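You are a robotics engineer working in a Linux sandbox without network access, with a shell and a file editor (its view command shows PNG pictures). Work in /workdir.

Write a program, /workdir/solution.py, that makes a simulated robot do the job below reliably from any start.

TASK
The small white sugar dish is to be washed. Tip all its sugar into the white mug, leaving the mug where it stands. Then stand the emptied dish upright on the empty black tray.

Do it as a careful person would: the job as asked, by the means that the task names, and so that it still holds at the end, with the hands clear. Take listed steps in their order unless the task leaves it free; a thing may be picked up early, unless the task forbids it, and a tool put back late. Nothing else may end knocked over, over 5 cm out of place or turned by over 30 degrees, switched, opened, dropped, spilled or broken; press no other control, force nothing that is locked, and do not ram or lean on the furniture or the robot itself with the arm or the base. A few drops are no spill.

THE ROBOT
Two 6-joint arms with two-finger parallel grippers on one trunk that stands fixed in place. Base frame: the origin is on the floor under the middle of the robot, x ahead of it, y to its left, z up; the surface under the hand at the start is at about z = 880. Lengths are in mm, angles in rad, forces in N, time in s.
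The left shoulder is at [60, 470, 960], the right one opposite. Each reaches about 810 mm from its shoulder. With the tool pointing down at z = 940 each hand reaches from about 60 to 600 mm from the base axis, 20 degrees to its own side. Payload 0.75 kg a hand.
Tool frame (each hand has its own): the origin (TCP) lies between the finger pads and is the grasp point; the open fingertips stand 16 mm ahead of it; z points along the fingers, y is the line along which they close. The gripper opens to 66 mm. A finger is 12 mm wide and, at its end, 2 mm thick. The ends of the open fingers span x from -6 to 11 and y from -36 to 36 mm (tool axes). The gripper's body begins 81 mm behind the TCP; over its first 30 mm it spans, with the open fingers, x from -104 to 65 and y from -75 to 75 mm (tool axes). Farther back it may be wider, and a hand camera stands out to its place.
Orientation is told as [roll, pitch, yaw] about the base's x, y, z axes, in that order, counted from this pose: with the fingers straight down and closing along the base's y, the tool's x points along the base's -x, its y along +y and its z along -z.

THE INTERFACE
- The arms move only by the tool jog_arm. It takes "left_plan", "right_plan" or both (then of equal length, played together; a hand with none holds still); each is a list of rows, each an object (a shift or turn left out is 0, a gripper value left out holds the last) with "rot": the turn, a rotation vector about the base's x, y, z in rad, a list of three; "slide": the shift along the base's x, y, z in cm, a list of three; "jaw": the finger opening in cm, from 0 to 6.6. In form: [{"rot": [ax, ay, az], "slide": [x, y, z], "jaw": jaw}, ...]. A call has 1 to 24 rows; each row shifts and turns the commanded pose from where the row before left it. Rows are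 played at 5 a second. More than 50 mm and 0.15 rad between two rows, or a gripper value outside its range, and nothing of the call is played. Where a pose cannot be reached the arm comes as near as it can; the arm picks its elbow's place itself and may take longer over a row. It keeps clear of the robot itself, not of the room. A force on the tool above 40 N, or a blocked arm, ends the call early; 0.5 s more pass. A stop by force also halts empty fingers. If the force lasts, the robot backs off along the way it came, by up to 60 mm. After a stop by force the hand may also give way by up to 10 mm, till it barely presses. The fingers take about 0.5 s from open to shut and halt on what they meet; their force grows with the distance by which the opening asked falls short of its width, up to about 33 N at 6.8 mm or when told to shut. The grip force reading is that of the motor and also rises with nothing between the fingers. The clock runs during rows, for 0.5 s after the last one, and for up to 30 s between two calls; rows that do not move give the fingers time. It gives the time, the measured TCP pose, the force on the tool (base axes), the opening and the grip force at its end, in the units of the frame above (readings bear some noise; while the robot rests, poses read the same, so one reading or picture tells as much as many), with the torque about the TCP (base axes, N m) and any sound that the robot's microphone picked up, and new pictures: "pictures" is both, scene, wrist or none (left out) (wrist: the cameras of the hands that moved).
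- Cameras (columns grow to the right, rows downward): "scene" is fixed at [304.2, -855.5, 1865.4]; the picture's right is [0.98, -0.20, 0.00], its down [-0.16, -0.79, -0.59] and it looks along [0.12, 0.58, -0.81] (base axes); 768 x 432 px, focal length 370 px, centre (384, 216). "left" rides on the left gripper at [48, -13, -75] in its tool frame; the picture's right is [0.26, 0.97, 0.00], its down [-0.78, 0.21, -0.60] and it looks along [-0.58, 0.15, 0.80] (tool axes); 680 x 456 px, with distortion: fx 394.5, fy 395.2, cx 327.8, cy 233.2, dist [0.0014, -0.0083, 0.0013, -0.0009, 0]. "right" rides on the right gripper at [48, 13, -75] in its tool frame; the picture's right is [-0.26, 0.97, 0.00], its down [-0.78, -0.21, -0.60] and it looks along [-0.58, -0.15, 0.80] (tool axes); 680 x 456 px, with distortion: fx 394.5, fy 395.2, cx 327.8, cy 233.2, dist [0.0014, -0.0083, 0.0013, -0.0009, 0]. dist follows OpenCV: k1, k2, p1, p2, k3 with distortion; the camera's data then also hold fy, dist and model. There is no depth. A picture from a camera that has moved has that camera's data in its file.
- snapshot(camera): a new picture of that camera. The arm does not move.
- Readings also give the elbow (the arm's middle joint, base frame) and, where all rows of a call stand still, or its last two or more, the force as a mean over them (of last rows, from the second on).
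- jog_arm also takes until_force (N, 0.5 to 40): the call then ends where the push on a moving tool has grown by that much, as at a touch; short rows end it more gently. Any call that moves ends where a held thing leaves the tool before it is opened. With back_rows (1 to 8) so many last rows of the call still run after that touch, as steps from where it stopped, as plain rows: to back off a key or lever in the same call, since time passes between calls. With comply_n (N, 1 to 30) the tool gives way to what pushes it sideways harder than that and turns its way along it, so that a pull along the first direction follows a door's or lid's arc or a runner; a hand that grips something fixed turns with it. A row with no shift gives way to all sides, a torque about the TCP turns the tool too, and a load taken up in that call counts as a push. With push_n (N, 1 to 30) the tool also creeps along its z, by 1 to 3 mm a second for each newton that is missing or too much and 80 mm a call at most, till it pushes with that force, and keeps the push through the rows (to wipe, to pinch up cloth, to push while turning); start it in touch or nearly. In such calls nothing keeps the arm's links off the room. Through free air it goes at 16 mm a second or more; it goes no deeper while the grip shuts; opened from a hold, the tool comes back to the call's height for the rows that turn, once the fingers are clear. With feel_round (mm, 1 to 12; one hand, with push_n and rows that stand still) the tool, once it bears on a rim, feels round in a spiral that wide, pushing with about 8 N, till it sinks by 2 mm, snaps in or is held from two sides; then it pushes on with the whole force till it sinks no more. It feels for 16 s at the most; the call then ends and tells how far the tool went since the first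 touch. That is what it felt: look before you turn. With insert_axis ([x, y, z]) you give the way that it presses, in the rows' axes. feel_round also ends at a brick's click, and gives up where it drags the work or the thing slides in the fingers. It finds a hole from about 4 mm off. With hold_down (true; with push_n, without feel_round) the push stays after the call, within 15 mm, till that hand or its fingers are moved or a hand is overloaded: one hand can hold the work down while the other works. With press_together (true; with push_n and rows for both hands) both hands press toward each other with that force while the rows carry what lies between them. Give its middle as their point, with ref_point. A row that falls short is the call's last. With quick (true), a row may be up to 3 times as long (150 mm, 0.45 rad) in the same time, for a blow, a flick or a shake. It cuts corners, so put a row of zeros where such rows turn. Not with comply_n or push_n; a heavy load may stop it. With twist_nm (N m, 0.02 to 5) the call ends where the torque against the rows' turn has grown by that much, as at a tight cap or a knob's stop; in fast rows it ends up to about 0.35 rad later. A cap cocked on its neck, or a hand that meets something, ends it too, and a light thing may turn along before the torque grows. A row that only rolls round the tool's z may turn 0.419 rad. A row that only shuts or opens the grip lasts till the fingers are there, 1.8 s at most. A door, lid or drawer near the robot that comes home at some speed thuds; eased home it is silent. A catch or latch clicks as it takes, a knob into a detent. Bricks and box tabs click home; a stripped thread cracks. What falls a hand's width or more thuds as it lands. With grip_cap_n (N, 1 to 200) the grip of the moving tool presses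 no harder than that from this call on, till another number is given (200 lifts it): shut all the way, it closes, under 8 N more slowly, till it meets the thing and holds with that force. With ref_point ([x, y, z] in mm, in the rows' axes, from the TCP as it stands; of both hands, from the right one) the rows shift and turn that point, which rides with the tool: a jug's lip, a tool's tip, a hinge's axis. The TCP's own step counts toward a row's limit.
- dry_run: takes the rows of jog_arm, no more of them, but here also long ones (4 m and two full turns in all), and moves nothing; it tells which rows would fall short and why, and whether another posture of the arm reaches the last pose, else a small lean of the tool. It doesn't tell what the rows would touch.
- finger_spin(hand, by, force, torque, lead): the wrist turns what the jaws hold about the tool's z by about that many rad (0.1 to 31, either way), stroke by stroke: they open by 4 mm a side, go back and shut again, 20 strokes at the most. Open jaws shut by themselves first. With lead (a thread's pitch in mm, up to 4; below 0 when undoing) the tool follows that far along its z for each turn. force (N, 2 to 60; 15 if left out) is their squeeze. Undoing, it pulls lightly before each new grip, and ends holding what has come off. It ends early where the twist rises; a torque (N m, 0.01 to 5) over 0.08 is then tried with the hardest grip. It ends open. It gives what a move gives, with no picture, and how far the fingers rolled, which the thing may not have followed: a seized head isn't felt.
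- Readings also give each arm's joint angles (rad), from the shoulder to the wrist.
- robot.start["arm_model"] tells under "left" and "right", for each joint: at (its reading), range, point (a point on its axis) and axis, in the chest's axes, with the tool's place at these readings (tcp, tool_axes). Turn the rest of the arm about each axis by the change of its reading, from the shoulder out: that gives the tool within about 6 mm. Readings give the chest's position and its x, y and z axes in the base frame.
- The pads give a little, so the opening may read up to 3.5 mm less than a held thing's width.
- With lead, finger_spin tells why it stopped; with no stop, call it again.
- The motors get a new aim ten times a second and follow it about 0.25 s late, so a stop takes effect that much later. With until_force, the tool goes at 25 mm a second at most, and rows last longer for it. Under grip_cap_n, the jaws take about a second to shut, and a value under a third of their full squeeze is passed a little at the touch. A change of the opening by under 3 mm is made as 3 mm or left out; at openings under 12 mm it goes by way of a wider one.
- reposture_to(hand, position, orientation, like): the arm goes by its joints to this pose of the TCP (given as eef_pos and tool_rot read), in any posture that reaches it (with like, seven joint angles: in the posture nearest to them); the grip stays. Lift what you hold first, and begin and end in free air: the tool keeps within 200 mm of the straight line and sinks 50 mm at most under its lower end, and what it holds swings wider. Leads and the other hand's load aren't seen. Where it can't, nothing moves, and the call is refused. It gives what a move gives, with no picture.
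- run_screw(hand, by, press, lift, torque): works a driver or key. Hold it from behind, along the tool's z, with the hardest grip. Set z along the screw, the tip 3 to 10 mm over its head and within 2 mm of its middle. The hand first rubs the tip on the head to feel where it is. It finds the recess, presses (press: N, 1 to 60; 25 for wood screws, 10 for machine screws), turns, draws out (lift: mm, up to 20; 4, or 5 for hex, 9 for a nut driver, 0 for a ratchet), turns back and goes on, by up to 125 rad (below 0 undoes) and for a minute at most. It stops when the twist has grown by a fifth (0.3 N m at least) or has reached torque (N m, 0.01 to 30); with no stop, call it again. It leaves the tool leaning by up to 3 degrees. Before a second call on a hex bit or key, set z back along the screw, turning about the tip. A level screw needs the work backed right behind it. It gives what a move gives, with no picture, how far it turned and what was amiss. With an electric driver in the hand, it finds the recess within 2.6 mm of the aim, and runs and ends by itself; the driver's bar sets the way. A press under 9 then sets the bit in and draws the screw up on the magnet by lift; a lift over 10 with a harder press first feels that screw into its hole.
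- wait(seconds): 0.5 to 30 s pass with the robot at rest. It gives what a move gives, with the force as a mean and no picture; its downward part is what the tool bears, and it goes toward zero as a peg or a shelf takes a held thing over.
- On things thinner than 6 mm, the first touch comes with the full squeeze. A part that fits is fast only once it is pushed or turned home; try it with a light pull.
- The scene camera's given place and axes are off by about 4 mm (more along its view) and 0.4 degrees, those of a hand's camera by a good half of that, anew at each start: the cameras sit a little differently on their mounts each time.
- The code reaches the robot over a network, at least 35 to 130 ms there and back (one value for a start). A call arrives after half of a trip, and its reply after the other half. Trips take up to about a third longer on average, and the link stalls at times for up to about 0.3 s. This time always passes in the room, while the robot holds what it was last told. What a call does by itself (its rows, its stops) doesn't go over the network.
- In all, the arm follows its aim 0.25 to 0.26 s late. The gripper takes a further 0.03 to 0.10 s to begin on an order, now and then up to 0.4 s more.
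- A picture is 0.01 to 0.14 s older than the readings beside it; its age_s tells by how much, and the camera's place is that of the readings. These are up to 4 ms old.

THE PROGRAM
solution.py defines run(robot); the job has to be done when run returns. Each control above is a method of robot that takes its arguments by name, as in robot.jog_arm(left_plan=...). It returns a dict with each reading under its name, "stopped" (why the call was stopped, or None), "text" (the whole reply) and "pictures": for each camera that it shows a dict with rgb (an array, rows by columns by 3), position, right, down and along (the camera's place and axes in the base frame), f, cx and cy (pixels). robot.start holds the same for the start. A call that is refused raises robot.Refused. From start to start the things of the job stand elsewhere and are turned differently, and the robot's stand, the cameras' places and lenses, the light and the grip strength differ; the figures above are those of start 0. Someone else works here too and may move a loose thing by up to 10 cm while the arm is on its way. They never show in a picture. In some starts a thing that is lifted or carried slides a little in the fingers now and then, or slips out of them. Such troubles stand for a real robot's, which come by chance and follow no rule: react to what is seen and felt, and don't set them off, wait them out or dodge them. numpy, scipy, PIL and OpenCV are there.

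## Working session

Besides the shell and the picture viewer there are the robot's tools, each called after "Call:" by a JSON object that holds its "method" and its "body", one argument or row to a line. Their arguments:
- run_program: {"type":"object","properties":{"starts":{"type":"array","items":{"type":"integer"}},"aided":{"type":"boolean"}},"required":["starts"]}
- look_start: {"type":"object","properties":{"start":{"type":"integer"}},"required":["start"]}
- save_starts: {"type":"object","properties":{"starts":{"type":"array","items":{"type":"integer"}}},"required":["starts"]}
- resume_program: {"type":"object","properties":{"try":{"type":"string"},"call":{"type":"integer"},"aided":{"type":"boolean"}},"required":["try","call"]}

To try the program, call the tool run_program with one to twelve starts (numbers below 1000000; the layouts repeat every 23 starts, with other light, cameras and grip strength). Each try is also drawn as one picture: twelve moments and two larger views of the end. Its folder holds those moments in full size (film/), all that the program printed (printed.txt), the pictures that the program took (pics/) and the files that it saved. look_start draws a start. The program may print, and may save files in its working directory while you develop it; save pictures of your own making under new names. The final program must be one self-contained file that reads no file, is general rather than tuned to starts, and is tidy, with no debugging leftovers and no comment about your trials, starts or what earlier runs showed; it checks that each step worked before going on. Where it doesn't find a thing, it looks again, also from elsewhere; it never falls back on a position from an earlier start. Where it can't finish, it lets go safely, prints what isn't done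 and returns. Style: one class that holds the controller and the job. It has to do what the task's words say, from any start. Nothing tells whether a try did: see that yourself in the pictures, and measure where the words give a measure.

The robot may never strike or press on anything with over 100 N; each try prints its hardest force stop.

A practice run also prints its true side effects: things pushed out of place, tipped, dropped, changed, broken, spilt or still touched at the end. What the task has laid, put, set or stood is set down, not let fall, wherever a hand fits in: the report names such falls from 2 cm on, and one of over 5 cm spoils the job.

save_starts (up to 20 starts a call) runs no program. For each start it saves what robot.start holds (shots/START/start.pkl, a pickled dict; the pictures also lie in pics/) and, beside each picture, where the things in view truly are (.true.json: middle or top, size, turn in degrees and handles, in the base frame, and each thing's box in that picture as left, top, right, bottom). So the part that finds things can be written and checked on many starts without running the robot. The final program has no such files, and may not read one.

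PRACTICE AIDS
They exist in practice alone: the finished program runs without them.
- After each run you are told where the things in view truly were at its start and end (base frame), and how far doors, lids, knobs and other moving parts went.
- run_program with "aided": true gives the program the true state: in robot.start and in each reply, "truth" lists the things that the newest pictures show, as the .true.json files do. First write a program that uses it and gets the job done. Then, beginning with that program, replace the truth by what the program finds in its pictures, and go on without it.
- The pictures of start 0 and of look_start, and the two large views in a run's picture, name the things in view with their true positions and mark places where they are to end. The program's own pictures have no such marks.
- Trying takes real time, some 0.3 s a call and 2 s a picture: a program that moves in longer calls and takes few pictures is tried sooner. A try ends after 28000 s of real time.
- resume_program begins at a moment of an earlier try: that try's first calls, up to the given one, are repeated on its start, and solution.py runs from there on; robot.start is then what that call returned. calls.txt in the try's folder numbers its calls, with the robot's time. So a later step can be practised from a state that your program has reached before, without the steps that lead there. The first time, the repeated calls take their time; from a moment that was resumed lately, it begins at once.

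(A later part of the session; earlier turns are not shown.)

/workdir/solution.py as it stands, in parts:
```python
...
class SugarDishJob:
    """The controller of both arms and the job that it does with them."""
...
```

View /workdir/runs/023_start100/film.png

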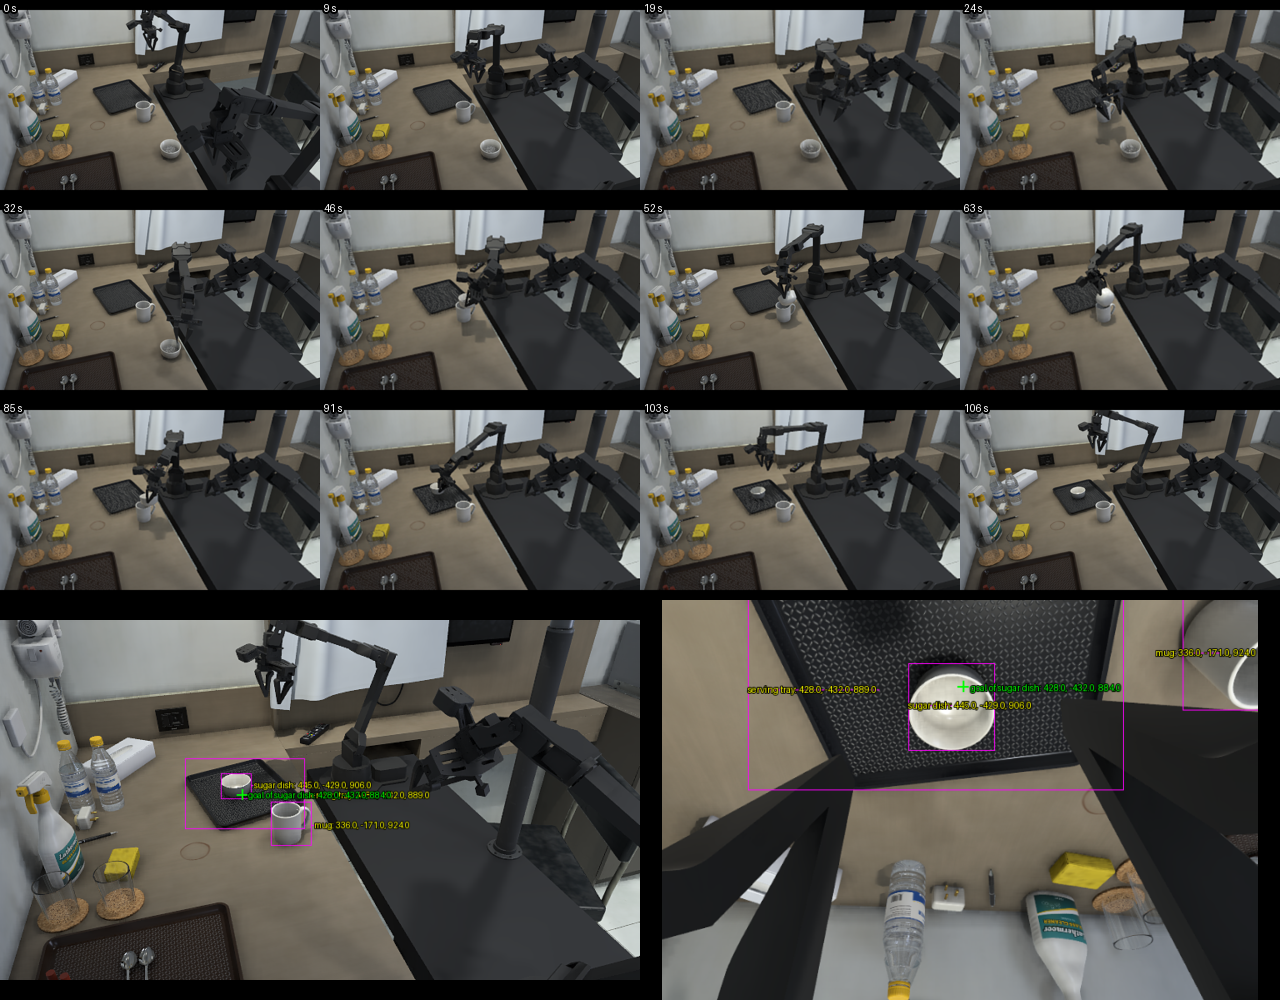

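```bash
cd /workdir && cat runs/023_start100/pics/092_right.json; echo; cat runs/023_start100/pics/095_scene.json; echo; tail -5 runs/023_start100/calls.txt | cut -c1-300; ls dev; cat dev/ends.py
```

```text
{"position": [341.1, -444.7, 1146.4], "right": [-0.1699, 0.9836, -0.0603], "down": [0.7584, 0.1696, 0.6293], "along": [0.6292, 0.0612, -0.7748], "f": 394.5, "cx": 327.8, "cy": 233.2, "fy": 395.2, "dist": [0.0014, -0.0083, 0.0013, -0.0009, 0], "model": "radial", "age_s": 0.021}
{"position": [565.6, 815.0, 1616.4], "right": [-0.9557, 0.2942, 0.0], "down": [0.1535, 0.4987, -0.8531], "along": [-0.251, -0.8153, -0.5218], "f": 564.5, "cx": 384.0, "cy": 216.0, "age_s": 0.043}
79 103.1 s jog_arm
80 103.2 s snapshot
81 105.7 s jog_arm
82 105.7 s snapshot
83 106.0 s snapshot
ba.py
ba2.py
ba3.py
ba4.py
ba5.py
base.py
ctl.py
debug.py
e1.py
e2.py
e3.py
e4.py
ends.py
exp.py
fake.py
fr.py
fr2.py
fr3.py
layouts.py
main.py
main_v1.py
main_v2.py
main_v3.py
main_v4.py
main_v5.py
main_v6.py
main_v7.py
plot.py
raw.py
replay.py
show.py
slides.py
t1.py
t10.py
t11.py
t12.py
t13.py
t14.py
t15.py
t16.py
t17.py
t18.py
t19.py
t2.py
t20.py
t21.py
t22.py
t23.py
t24.py
t25.py
t26.py
t3.py
t4.py
t5.py
t6.py
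t7.py
t8.py
t9.py
table.py
vis.py
import sys,glob; sys.path.insert(0,'/workdir/dev')
from replay import *
tiles=[]
for d in sorted(sum([glob.glob('/workdir/runs/'+p+'*') for p in sys.argv[2:]],[])):
    L=Log(d.split('/')[-1]); rs=[(i,r) for i,r in enumerate(L.rec) if r['name']!='scene' and r['emptied'] and not r['holder']]
    if not rs: continue
    i,r=rs[0]; v=L.view(r); st=L.rec[min(i+1,len(L.rec)-1)]['state']
    c=L.J.rim_edges(v,'dish',st).reshape(-1,2).mean(0)
    im=cv2.resize(cv2.getRectSubPix(v.rgb.astype(np.uint8),(170,170),(float(c[0]),float(c[1]))),(300,300),interpolation=cv2.INTER_CUBIC)
    cv2.putText(im,d.split('/')[-1].replace('start',''),(3,18),0,0.6,(255,255,0),2); tiles.append(im)
sheet(tiles,sys.argv[1],6)
```

```bash
cd /workdir && cat > dev/ends2.py <<'EOF'
import sys,glob,json,os,re
import numpy as np, cv2
sys.path.insert(0,'/workdir')
import solution as S
from types import SimpleNamespace as N
def pic(p):
    j=json.load(open(p[:-4]+'.json')); j['rgb']=cv2.imread(p)[:,:,::-1].copy(); return j
def proj(j,P):
    d=np.asarray(P,float)-j['position']; x,y,z=d@np.array(j['right']),d@np.array(j['down']),d@np.array(j['along'])
    return np.array([j['cx']+j['f']*x/z,j['cy']+j['f']*y/z]),z
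def crop(j,P,mm,size=200):
    c,z=proj(j,P); w=max(int(j['f']*mm/z),8)
    return cv2.resize(cv2.getRectSubPix(j['rgb'],(w,w),(float(c[0]),float(c[1]))),(size,size),interpolation=cv2.INTER_CUBIC)
rows=[]
for d in sorted(sum([glob.glob('/workdir/runs/'+p+'*') for p in sys.argv[2:]],[])):
    P=sorted(glob.glob(d+'/pics/*.png'))
    sc=[p for p in P if p.endswith('scene.png')]
    # locate things in the last scene picture with the program's own finder
    j=pic(sc[-1])
    J=S.SugarDishJob.__new__(S.SugarDishJob)
    rt=[p for p in P if p.endswith('right.png')]
    last=pic(rt[-1])
    # the last close look aims at the dish
    ray=np.array(last['along'])*0.97-0.25*np.array(last['down']); dish=np.array(last['position'])+ray*(929-last['position'][2])/ray[2]
    # the mug: under the hand camera at the deepest tilt; use the helper camera's aim instead
    lf=[p for p in P if p.endswith('left.png')]; l=pic(lf[-1])
    ray=np.array(l['along'])*0.97-0.25*np.array(l['down']); mug=np.array(l['position'])+ray*(968-l['position'][2])/ray[2]
    a=crop(last,dish,150); b=crop(j,mug-[0,0,40],300)
    t=np.hstack([a,b]); cv2.putText(t,d.split('/')[-1].replace('start',''),(3,16),0,0.55,(255,255,0),2); rows.append(t)
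while len(rows)%3: rows.append(np.zeros_like(rows[0]))
im=np.vstack([np.hstack(rows[i:i+3]) for i in range(0,len(rows),3)])
cv2.imwrite(sys.argv[1],im[:,:,::-1])
EOF
python dev/ends2.py /tmp/ends023.png 023_ && rm -rf __pycache__
```

```text
(no output)
```

View /tmp/ends023.png

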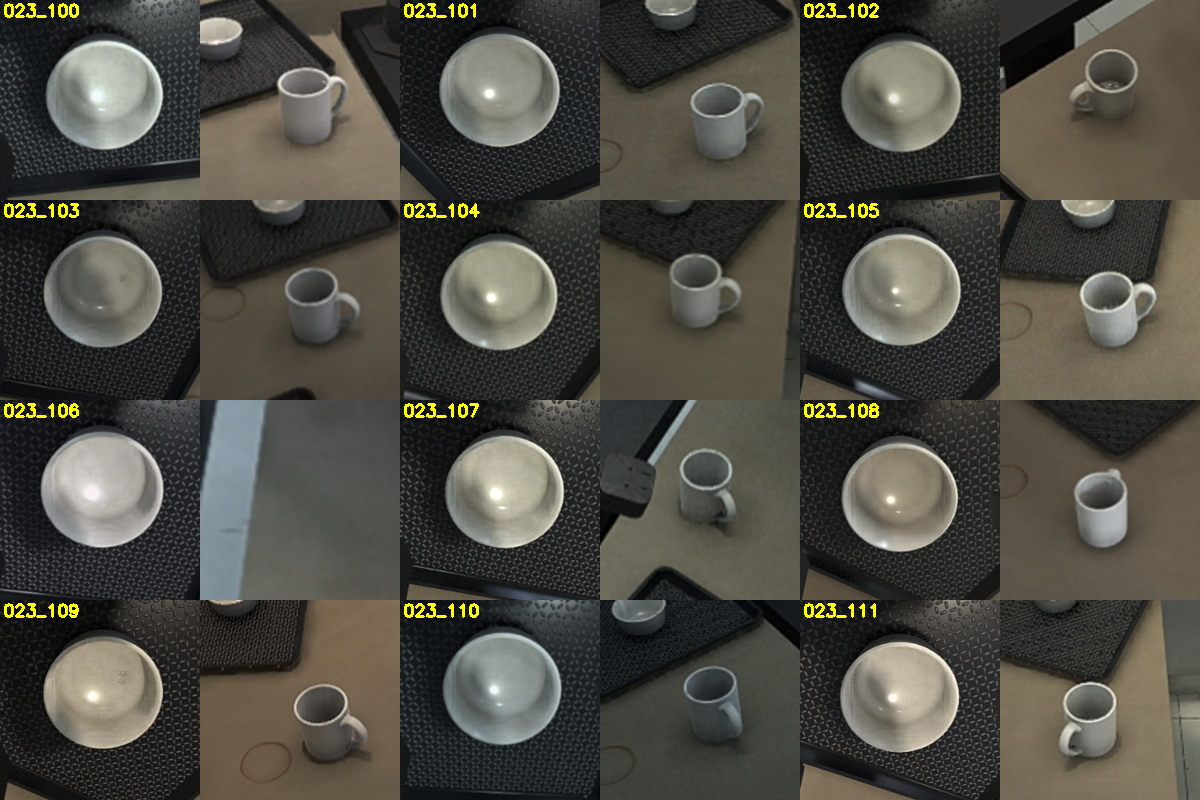

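```bash
cd /workdir && cat > /tmp/z.py <<'EOF'
import glob,cv2,numpy as np
t=[]
for s in (109,103):
    rt=sorted(glob.glob(f'runs/023_start{s}/pics/*right.png'))
    for p in rt[-4:]:
        im=cv2.imread(p)
        if p==rt[-1]:
            im=cv2.resize(im[40:240,180:480],(680,456),interpolation=cv2.INTER_CUBIC)
        im=cv2.resize(im,(450,302),interpolation=cv2.INTER_AREA)
        cv2.putText(im,f'{s} '+p.split('/')[-1],(3,16),0,0.55,(0,255,255),2); t.append(im)
cv2.imwrite('/tmp/z.png',np.vstack([np.hstack(t[:4]),np.hstack(t[4:])]))
EOF
python /tmp/z.py
```

```text
(no output)
```

View /tmp/z.png

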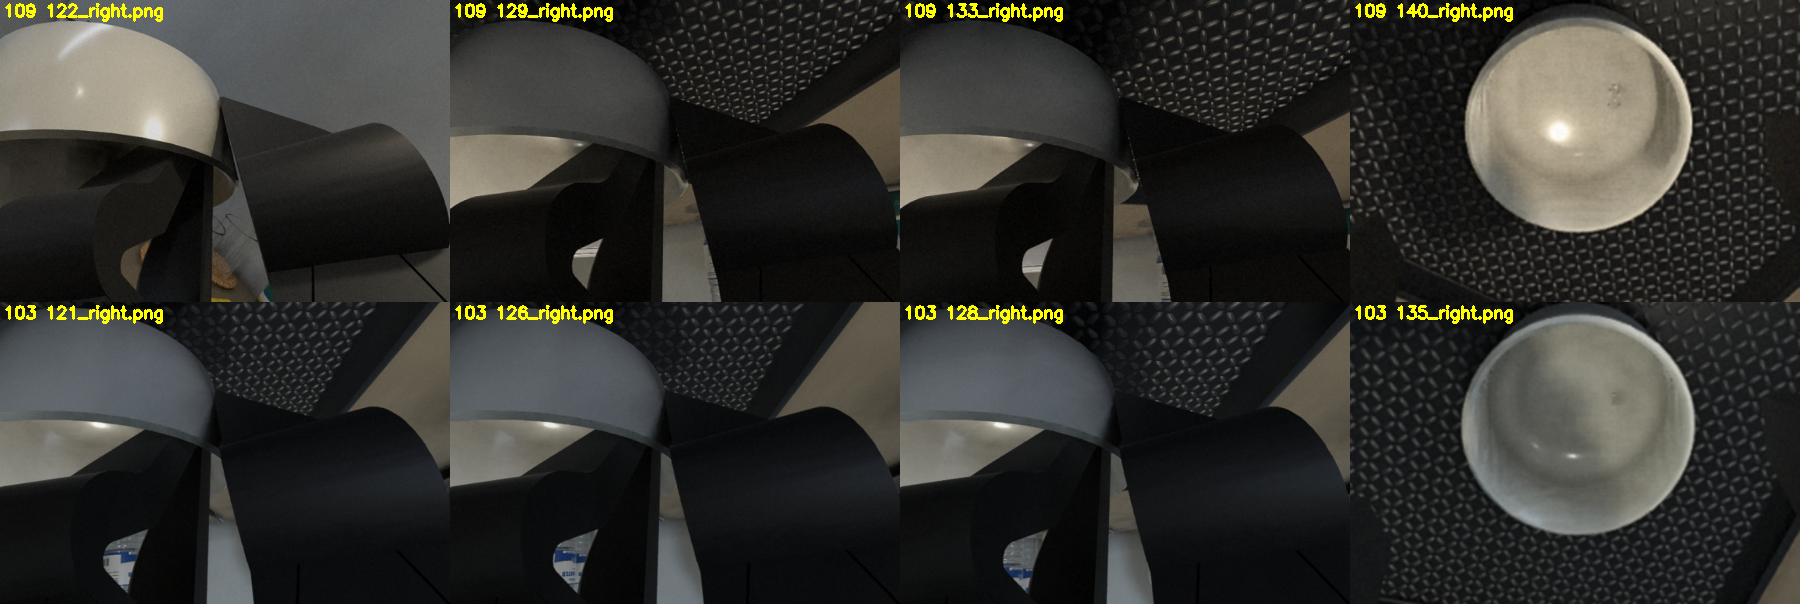

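View /workdir/runs/023_start106/film.png

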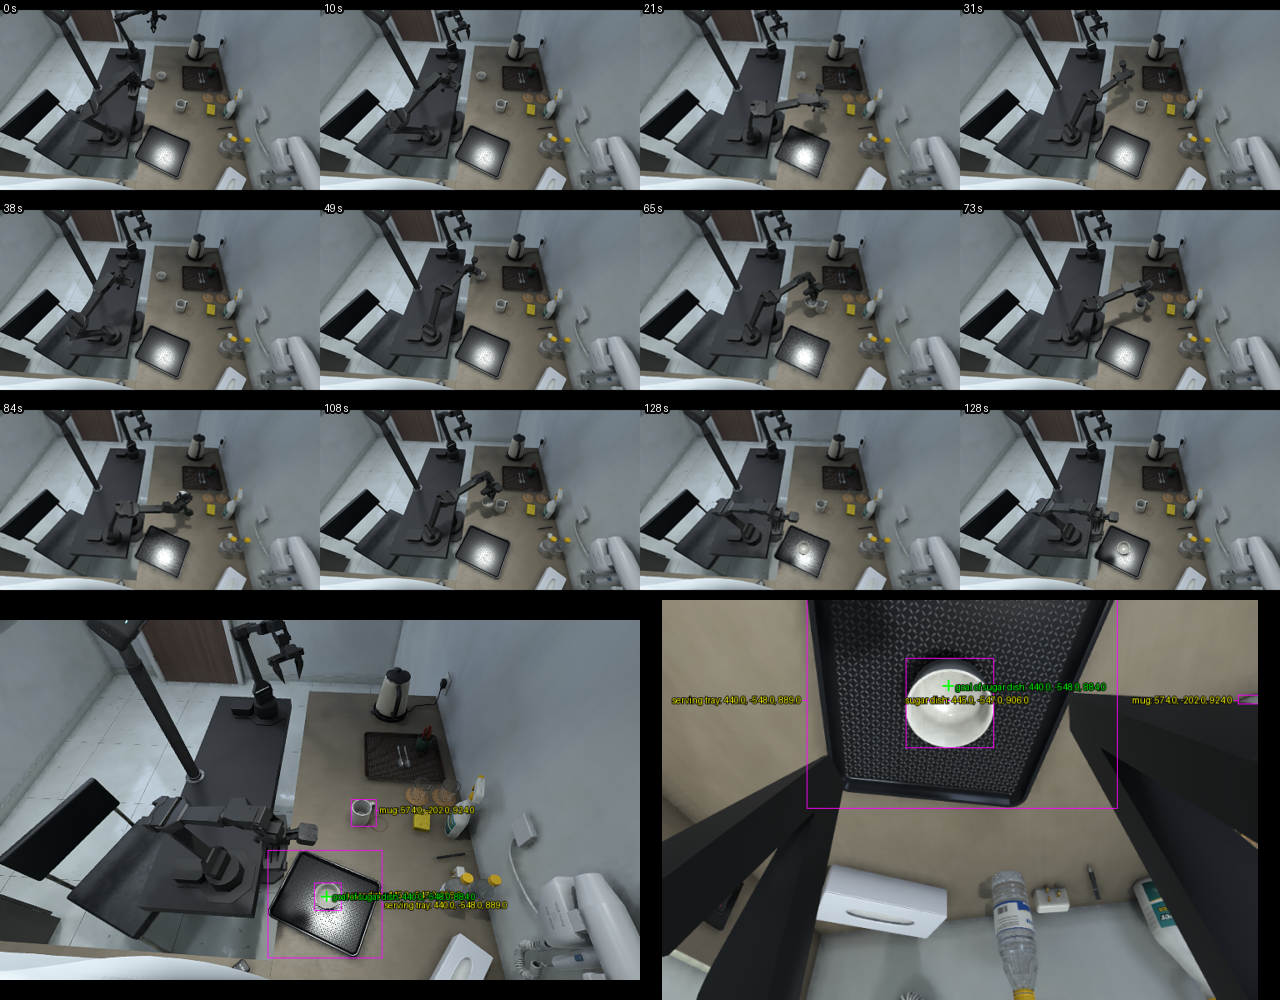

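```bash
cd /workdir && cat > /tmp/z.py <<'EOF'
import glob,cv2,numpy as np
t=[]
for s in (109,103):
    rt=sorted(glob.glob(f'runs/023_start{s}/pics/*right.png'))
    print(s,[p.split('/')[-1][:3] for p in rt])
    im=cv2.imread(rt[-1])
    c=im[50:210,250:410]
    c=cv2.resize(c,(640,640),interpolation=cv2.INTER_CUBIC)
    t.append(c)
cv2.imwrite('/tmp/z.png',np.hstack(t))
EOF
python /tmp/z.py; python dev/ends.py /tmp/ends_old.png 021_ 022_ 020_ 019_ 2>&1 | tail -3; ls runs | cut -c1-3 | uniq -c
```

```text
109 ['000', '005', '046', '050', '054', '058', '061', '064', '068', '075', '080', '082', '087', '091', '095', '099', '103', '107', '109', '112', '114', '116', '119', '122', '129', '133', '140']
103 ['000', '005', '047', '051', '055', '059', '064', '067', '072', '074', '079', '083', '087', '091', '095', '099', '101', '104', '106', '108', '111', '114', '121', '126', '128', '135']
      1 003
      2 004
      2 005
      2 008
      3 009
      6 010
     12 011
     12 012
     12 013
     12 014
      6 015
      6 016
      6 017
      6 018
      6 019
     12 020
     12 021
      6 022
     12 023
```

View /tmp/z.png

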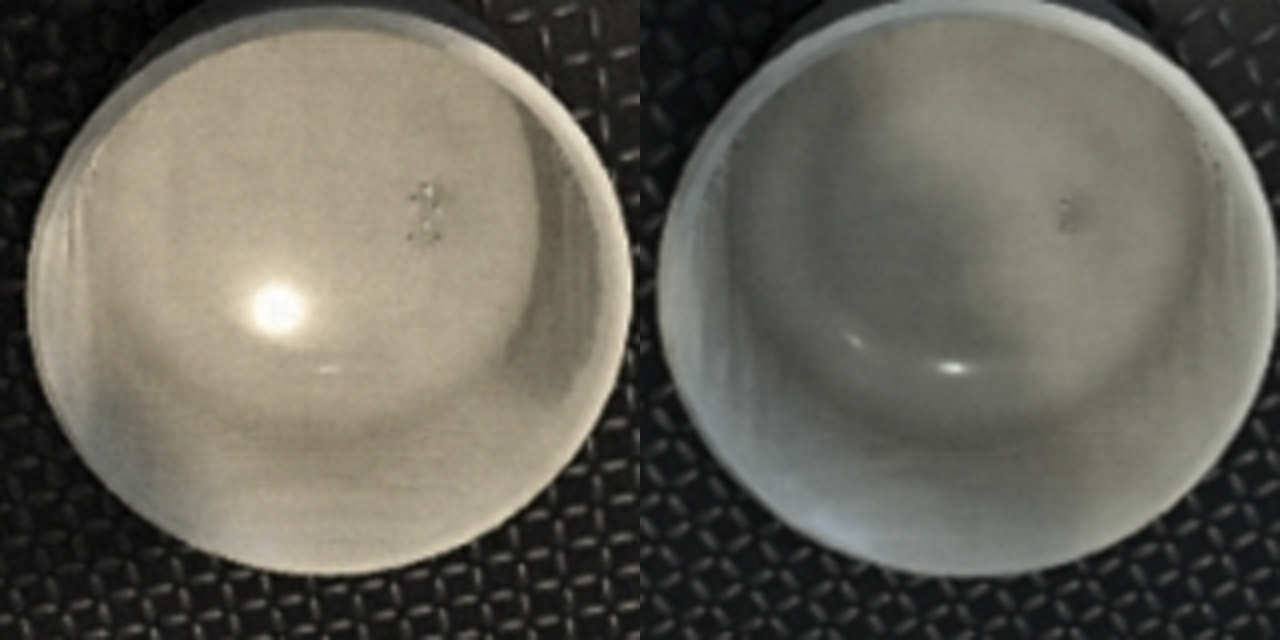

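View /tmp/ends_old.png

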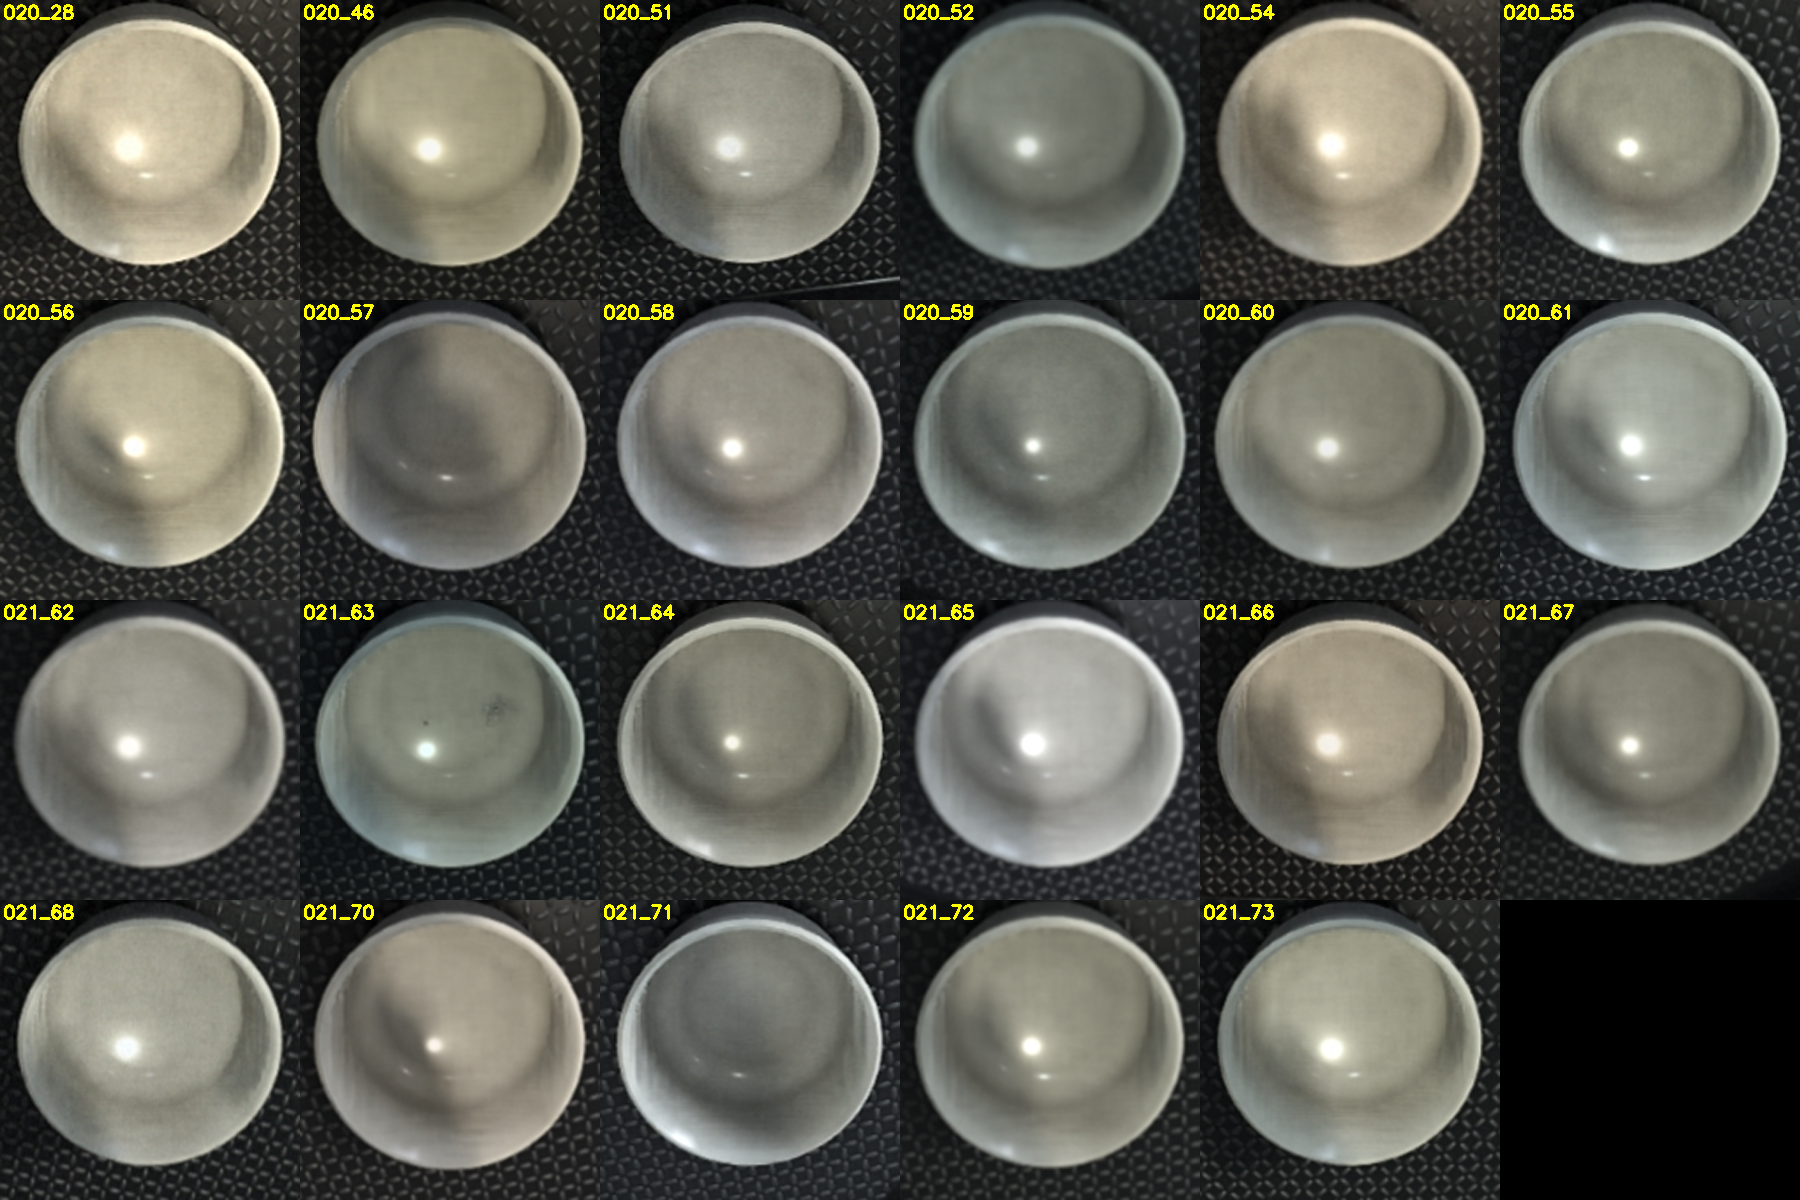

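```bash
cd /workdir && cat dev/debug.py; cat dev/replay.py; cat runs/021_start63/printed.txt | cut -c1-200 | head -80
```

```text
# ---- practice instrumentation ----
import pickle, time, traceback, copy
np.set_printoptions(linewidth=220, suppress=True, precision=1)
LOG = open('log.txt', 'w')
class Spy:
    def __init__(s, robot): s.rb = robot; s.start = robot.start; s.Refused = robot.Refused; s.n = 0; s.truth = {}; s.last = {}; s.events = []; s.take(robot.start)
    def take(s, r):
        T = r.get('truth') or []
        if isinstance(T, dict): T = T['things']
        if r.get('pictures'):
            s.truth = {t['name']: t for t in T}
            for k in ('mug', 'black tray', 'sugar dish'):
                if k in s.truth:
                    c = np.array(s.truth[k].get('centre') or s.truth[k].get('top'), float)
                    if k == 'sugar dish' and getattr(s, 'job', None) and (s.job.holder or s.job.origin is not None and k not in s.last): s.last.pop(k, 0) if s.job.holder else s.last.update({k: c}); continue
                    if k in s.last and np.linalg.norm(c - s.last[k]) > 4: s.events.append(f'{k} moved {c - s.last[k]} @{s.n}')
                    s.last[k] = c
        return r
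    def __getattr__(s, k):
        if k == 'job': raise AttributeError
        f = getattr(s.rb, k)
        def g(**kw): s.n += 1; return s.take(f(**kw))
        return g
class Debug(SugarDishJob):
    def __init__(s, robot): s.records = []; s.calls = []; s.fits = ''; s.fmax = 0; s.stage = ''; robot.job = s; s.holder = s.origin = None; super().__init__(robot)
    def say(s, *a): print(f'[{s.robot.n:3d} {s.reading["t"]:5.1f}]', *a, file=LOG)
    def err(s, thing):
        t = s.robot.truth.get({'dish': 'sugar dish'}.get(thing, thing))
        if not t: return ''
        c = np.array(t['centre'], float)
        if thing == 'mug': a = np.radians(t['yaw']); c[:2] -= 17 * np.array([np.cos(a), np.sin(a)])
        rim = s.rim(thing); e = carry(rim, -Z * SHAPES[thing].height / 2) - c
        return f'err {e} tilt {np.degrees(np.arccos(min(1,rim[2,2]))):.1f}/{t["tilt"]}'
    def view_of(s, name, picture):
        v = super().view_of(name, picture); v.n = s.robot.n; v.truth = s.robot.truth
        s.records.append(dict(n=v.n, name=name, picture={k: p for k, p in picture.items() if k != 'rgb'}, state=s.state.copy(), covariance=s.covariance.copy(), holder=s.holder, grip=s.grip, seen=set(s.seen), tray=s.tray, truth=s.robot.truth, stage=s.stage, emptied=s.emptied,
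                              reading={k: p for k, p in s.reading.items() if k not in ('pictures', 'truth')}))
        return v
    def fit_rim(s, view, thing):
        f = super().fit_rim(view, thing); s.fits += (f' ({np.round(f.parts*100).astype(int)} s{f.shown:.2f} u{f.surprise:.1f})' if f else ' (-)'); return f
    def ring_candidates(s, *a):
        c = super().ring_candidates(*a); s.fits += (f' ring{c[0][0]:.2f}' if c else ' noring'); return c
    def sight_in_place(s, view, thing):
        s.fits = ''; ok = super().sight_in_place(view, thing)
        if ok or '[' in s.fits: s.say(f'  #{view.n} {view.name} {thing}', 'OK' if ok else '--', s.fits, s.place(thing), s.err(thing))
        return ok
    def sight_anew(s, view, thing):
        s.fits = ''; known = thing in s.seen; old = s.place(thing); ok = super().sight_anew(view, thing)
        if ok or '[' in s.fits: s.say(f'  #{view.n} {view.name} {thing} anew', 'OK' if ok else '--', s.fits, s.place(thing), s.err(thing))
        if ok and known: s.robot.events.append(f'{thing} anew by {view.name} {np.linalg.norm(s.place(thing) - old):.0f} @{view.n}')
        return ok
    def track_seat(s, view):
        s.fits = ''; old = s.state[s.slot['seat']].copy(); ok = super().track_seat(view); k = [1, 1, 1, 57.3, 57.3, 57.3]
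        s.say(f'  {view.name} seat', 'OK' if ok else '--', s.fits, s.state[s.slot['seat']] * k, s.err('dish'), 'w', s.reading[f'{s.holder}_width'], 'grain %.3f' % s.graininess(view))
        d = (s.state[s.slot['seat']] - old) * k
        if not ok: s.robot.events.append(f'seat lost @{view.n}')
        elif s.stage != 'pick' and abs(d).max() > 2.8: s.robot.events.append(f'slide z{d[2]:.0f} r{d[4]:.0f} @{view.n}')
        return ok
    def graininess(s, view):
        g = super().graininess(view)
        if not s.holder: s.say('  grain %.3f' % g)
        return g
    def tray_match(s, *a):
        r = super().tray_match(*a); s.say('  tray', [v.name for v in a[0]], '%.2f' % r[0], r[1][:2, 3] if r[1] is not None else '', s.robot.truth.get('black tray', {}).get('top')); return r
    def plan_pour(s, hand):
        p = super().plan_pour(hand); T = [s.pour_tool(p, t) for t in range(0, 132, 10)]
        s.say('  plan swing %.0f lip %.0f draw %.0f ease %.2f room %.2f' % (np.degrees(p.yaw - s.bearing(hand, p.mug)), np.degrees(np.arctan2(p.lip[1], p.lip[0])), np.linalg.norm(gap(s.pour_tool(p,55),s.pour_tool(p,55,False))[0]), s.ease(hand, T), s.joint_room(hand, T))); return p
    def play(s, hand, rows):
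        arm = s.arms[hand]; before = s.motors(hand); cmd = arm.command.copy(); heading = arm.heading.copy()
        try: super().play(hand, rows)
        finally:
            s.fmax = max(s.fmax, np.linalg.norm(s.reading[hand + '_ft_force']))
            s.calls.append(dict(n=s.robot.n, hand=hand, rows=rows, before=before, cmd=cmd, q_cmd=s.joints_for(hand, cmd), q=s.motors(hand), heading=heading, holder=s.holder, stage=s.stage, reading={k: p for k, p in s.reading.items() if k not in ('pictures', 'truth')}))
    def follow(s, hand, tools, *a, **k):
        try: super().follow(hand, tools, *a, **k)
        except RuntimeError as e: s.say('STOP', e, s.reading['text'].replace('\n', ' | ')); raise
        d = gap(tools[-1], s.tool(hand)) if tools else (np.zeros(3), np.zeros(3))
        s.say(f'    {hand} n{len(tools)} at {s.tool(hand)[:3,3]} miss {d[0]} {np.degrees(np.linalg.norm(d[1])):.1f} lead {s.arms[hand].lead[:3]} room {s.joint_room(hand, tools) if tools else 0:.2f} q3 {s.motors(hand)[2]:.2f} F {np.linalg.norm(s.reading[hand+"_ft_force"]):.0f} w {s.reading[hand+"_width"]}')
    def step(s):
        try: return super().step()
        except Exception as e: s.say('SETBACK', e); raise
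def _stage(name):
    def f(s, *a, **k):
        s.stage = name; s.say(name, *[x for x in a if isinstance(x, str)]); return getattr(SugarDishJob, name)(s, *a, **k)
    setattr(Debug, name, f)
for _n in ('survey', 'locate', 'inspect', 'pick', 'set_down', 'pour', 'put_on_tray', 'stand_by', 'hover_dish'): _stage(_n)
def run(robot):
    job = Debug(Spy(robot))
    try: job.run()
    except Exception: print(traceback.format_exc())
    finally:
        job.say('dq', job.state[:12] * 1000, 'table %.1f' % job.table()); LOG.close()
        print('F %.0f;' % job.fmax, '; '.join(job.robot.events)[:400])
        pickle.dump(dict(start={k: ({c: {a: b for a, b in p.items() if a != 'rgb'} for c, p in v.items()} if k == 'pictures' else v) for k, v in robot.start.items()}, records=job.records, calls=job.calls), open('log.pkl', 'wb'))
import sys,pickle,time; sys.path.insert(0,'/workdir/dev')
from main import *
np.set_printoptions(linewidth=220,suppress=True,precision=1)
class R: pass
class Log:
    def __init__(s,d):
        s.d='/workdir/runs/'+d; L=pickle.load(open(s.d+'/log.pkl','rb')); s.rec=L['records']; r=R(); r.start=L['start']
        for q in s.rec:
            if len(q['state'])==43: q['state']=np.r_[q['state'],0,0]; C=np.eye(45)*1e-6; C[:43,:43]=q['covariance']; q['covariance']=C
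        import glob; F=sorted(glob.glob(s.d+'/pics/*.png'),key=lambda f:int(f.split('/')[-1].split('_')[0]))[3:]; s.files={(0,c):f'{s.d}/pics/000_{c}.png' for c in ('scene','left','right')}
        for q,f in zip([q for q in s.rec if q['n']>0],F): assert f.endswith(q['name']+'.png'); s.files[q['n'],q['name']]=f
        for c in r.start['pictures']: r.start['pictures'][c]['rgb']=s.rgb(0,c)
        s.J=SugarDishJob(r); s.state0=s.J.state.copy(); s.cov0=s.J.covariance.copy()
    def rgb(s,n,c): return cv2.imread(s.files[n,c])[...,::-1].copy()
    def view(s,r,restore=True):
        J=s.J; J.reading=r['reading']
        if restore: J.state=r['state'].copy(); J.covariance=r['covariance'].copy(); J.holder=r['holder']; J.grip=r['grip']; J.seen=set(r['seen']); J.tray=r['tray']
        return J.view_of(r['name'],dict(r['picture'],rgb=s.rgb(r['n'],r['name'])))
def true_place(r,thing):
    t=r['truth'].get({'dish':'sugar dish'}.get(thing,thing))
    if not t: return None
    c=np.array(t['centre'],float)
    if thing=='mug': a=np.radians(t['yaw']); c[:2]-=17*np.array([np.cos(a),np.sin(a)])
    return c
def tile(J,v,items,tag,mask=None,gain=1.0):
    im=(v.rgb*gain).clip(0,255).astype(np.uint8).copy()
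    if mask is not None: im[mask<.5]=im[mask<.5]*0.7+np.array([0,0,40])
    for th,st,c in items:
        for u in J.rim_edges(v,th,st).reshape(-1,2)[::2]:
            if np.abs(u).max()<2000: cv2.circle(im,(int(u[0]*16),int(u[1]*16)),14 if v.name!='scene' else 4,c,-1,cv2.LINE_AA,4)
    if v.name=='scene':
        c=J.rim_edges(v,items[0][0],J.state).reshape(-1,2).mean(0).astype(int); im=cv2.resize(cv2.getRectSubPix(im,(170,114),(float(c[0]),float(c[1]))),(680,456),interpolation=cv2.INTER_CUBIC)
    cv2.putText(im,tag,(5,448),0,0.7,(255,255,0),2); return im
def sheet(tiles,name,cols=3):
    T=tiles+[tiles[0]*0]*(-len(tiles)%cols)
    cv2.imwrite(name,np.vstack([np.hstack(T[i:i+cols]) for i in range(0,len(T),cols)])[...,::-1])
scenario slip
Done: the sugar is in the mug and the dish stands on the black tray.
F 32; FAKE slip @23; seat lost @27; seat lost @32; seat lost @72; seat lost @74; slide z-2 r-3 @78
```

```bash
cd /workdir && python - <<'EOF'
import glob,re
for d in sorted(glob.glob('runs/0[12][0-9]_start*')):
    try: L=open(d+'/log.txt').read().split('\n')
    except: continue
    if d[5:8] not in ('014','015','020','021'): continue
    pl=[i for i,l in enumerate(L) if 'plan swing' in l]
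    if not pl: continue
    seat=[l for l in L[pl[-1]:] if 'seat' in l]
    s=int(d.split('start')[1])
    m=re.search(r'\) (\[[^\]]*\]) err',seat[min(11,len(seat)-1)]) if seat else None
    w=re.findall(r' w ([\d.]+)',seat[0]) if seat else ''
    print(d[5:],'L',s%23,L[pl[-1]].split('plan')[1][:22],m.group(1) if m else '',w)
EOF
```

```text
014_start42 L 19  swing -53 lip -50 dra [ 2.9  0.6  6.   1.5 -4.3 -1.5] ['2.6']
014_start43 L 20  swing -45 lip -50 dra [ 5.7 -0.2 18.5 -0.4 -1.4 -0.7] ['3.0']
014_start44 L 21  swing -60 lip -60 dra [ 2.6  0.8  9.6  2.8 -2.6 -2.4] ['3.4']
014_start45 L 22  swing -53 lip -70 dra [ 2.3  2.2 -0.8  1.4 -1.4  0.1] ['4.9']
014_start46 L 0  swing -60 lip -60 dra [ 1.1  1.   8.1 -1.5 -7.7  0.6] ['3.8']
014_start47 L 1  swing -45 lip -50 dra [ 1.3  1.6  1.1  1.1 -5.  -0.3] ['4.9']
014_start48 L 2  swing -38 lip -90 dra [-0.8 -0.4  2.9  1.8 -6.1 -0.6] ['5.4']
014_start49 L 3  swing -45 lip -60 dra [ 1.4  0.3 11.   4.1 -2.1 -2.7] ['3.5']
014_start50 L 4  swing -53 lip -50 dra [ 5.7 -0.1 16.8 -0.2 -2.8 -0. ] ['4.0']
014_start51 L 5  swing -45 lip -50 dra [-1.   1.9  3.6  5.  -7.5 -2.1] ['3.4']
014_start53 L 7  swing -53 lip -70 dra [  1.5  -0.    8.6   0.5 -10.1  -0.9] ['4.1']
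015_start13 L 13  swing -60 lip -60 dra [ 1.3  1.7 -1.2  0.9 -0.9 -0.1] ['5.3']
015_start53 L 7  swing -53 lip -70 dra [ 0.8  0.5 -1.   1.7 -4.6 -0.4] ['4.4']
020_start28 L 5  swing -53 lip -60 dra [ 2.5  1.5  3.2  0.4 -0.9  0.3] ['4.6']
020_start46 L 0  swing -75 lip -50 dra [-1.1  1.5  1.8  1.9 -5.1 -0.7] ['4.6']
020_start51 L 5  swing -53 lip -50 dra [ 0.8  2.6  1.   5.  -2.4 -3.1] ['3.6']
020_start52 L 6  swing -38 lip -80 dra [ 0.7  1.2  2.3  3.  -0.8 -1.4] ['4.8']
020_start54 L 8  swing -30 lip -50 dra [ 1.5 -0.1  7.4 -1.1 -9.5  1.1] ['3.9']
020_start55 L 9  swing -60 lip -50 dra [ 1.3  2.3 -4.5  1.8 -2.7  0.3] ['4.4']
020_start56 L 10  swing -68 lip -50 dra [  1.3   0.5   3.3  -0.1 -19.    0.1] ['3.7']
020_start57 L 11  swing -53 lip -70 dra [ 0.8  1.9  1.8  4.4 -1.8 -2.5] ['3.4']
020_start58 L 12  swing -68 lip -50 dra [-0.   0.7  2.   2.3 -6.9 -2.3] ['3.0']
020_start59 L 13  swing -60 lip -60 dra [ 0.9  1.9 -0.8  0.3 -2.3  0.2] ['4.9']
020_start60 L 14  swing -75 lip -50 dra [ 3.3 -0.4  7.   0.2 -8.2 -0.8] ['2.7']
020_start61 L 15  swing -68 lip -50 dra [ 0.1  2.   0.7  4.5 -1.6 -3. ] ['3.5']
021_start62 L 16  swing -68 lip -50 dra [ 0.4  2.8 -1.8  3.8 -1.7  0.1] ['4.1']
021_start63 L 17  swing -53 lip -70 dra [ 0.2  2.6 -3.6  2.1 -3.9  1.2] ['4.9']
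021_start64 L 18  swing -60 lip -50 dra [ 0.5  1.2  0.9  2.1 -2.3 -0.6] ['5.1']
021_start65 L 19  swing -38 lip -50 dra [-0.1  2.9 -1.2  4.9 -1.1 -1.3] ['3.5']
021_start66 L 20  swing -60 lip -50 dra [ 0.3  2.1 -0.4  5.9 -1.7 -1.4] ['3.2']
021_start67 L 21  swing -60 lip -60 dra [ 1.6  0.9  3.4  0.2 -6.3  1. ] ['4.2']
021_start68 L 22  swing -53 lip -70 dra [ 1.3  2.3 -0.4  1.3 -1.5  0.5] ['4.8']
021_start69 L 0  swing -45 lip -80 dra [ -0.    0.7   8.3   1.1 -20.4   6. ] ['2.5']
021_start70 L 1  swing -38 lip -50 dra [  2.    0.7   6.9  -1.3 -16.9   2.2] ['3.9']
021_start71 L 2  swing -38 lip -90 dra [ 1.6  1.6 -1.7  1.1 -1.5  0.8] ['4.8']
021_start72 L 3  swing -60 lip -60 dra [ 0.6  0.7  2.   2.  -2.3 -0.8] ['4.9']
021_start73 L 4  swing -60 lip -50 dra [-0.3  1.8  0.2  4.2 -3.1 -1.5] ['3.1']
```

```bash
cd /workdir && python dev/ends.py /tmp/ends_old.png 011_ 012_ 013_ 014_ 015_ 2>&1 | tail -3; python -c "
import cv2; im=cv2.imread('/tmp/ends_old.png'); print(im.shape); cv2.imwrite('/tmp/ends_old.png',cv2.resize(im,None,fx=0.75,fy=0.75,interpolation=cv2.INTER_AREA))"
```

```text
    L=Log(d.split('/')[-1]); rs=[(i,r) for i,r in enumerate(L.rec) if r['name']!='scene' and r['emptied'] and not r['holder']]
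                                                                                             ~^^^^^^^^^^^
KeyError: 'emptied'
(1200, 1800, 3)
```

```bash
cd /workdir && cat > dev/ends3.py <<'EOF'
import sys,glob,json
import numpy as np, cv2
def pic(p):
    j=json.load(open(p[:-4]+'.json')); j['rgb']=cv2.imread(p); return j
tiles=[]
for d in sorted(sum([glob.glob('/workdir/runs/'+p+'*') for p in sys.argv[3:]],[])):
    rt=sorted(glob.glob(d+'/pics/*right.png'),key=lambda f:int(f.split('/')[-1].split('_')[0]))
    im=cv2.imread(rt[-1]); 
    c=cv2.resize(im[50:220,243:413],(225,225),interpolation=cv2.INTER_CUBIC)
    g=c.astype(np.float32); g*=200/np.percentile(g.mean(2),90); c=g.clip(0,255).astype(np.uint8)
    s=int(d.split('start')[1])
    cv2.putText(c,d.split('/')[-1].replace('start','')+f' L{s%23}',(3,14),0,0.5,(0,255,255),2); tiles.append(c)
n=int(sys.argv[2]); tiles+=[tiles[0]*0]*(-len(tiles)%n)
cv2.imwrite(sys.argv[1],np.vstack([np.hstack(tiles[i:i+n]) for i in range(0,len(tiles),n)]))
EOF
python dev/ends3.py /tmp/ends_old.png 8 011_ 012_ 013_ 014_
```

```text
(no output)
```

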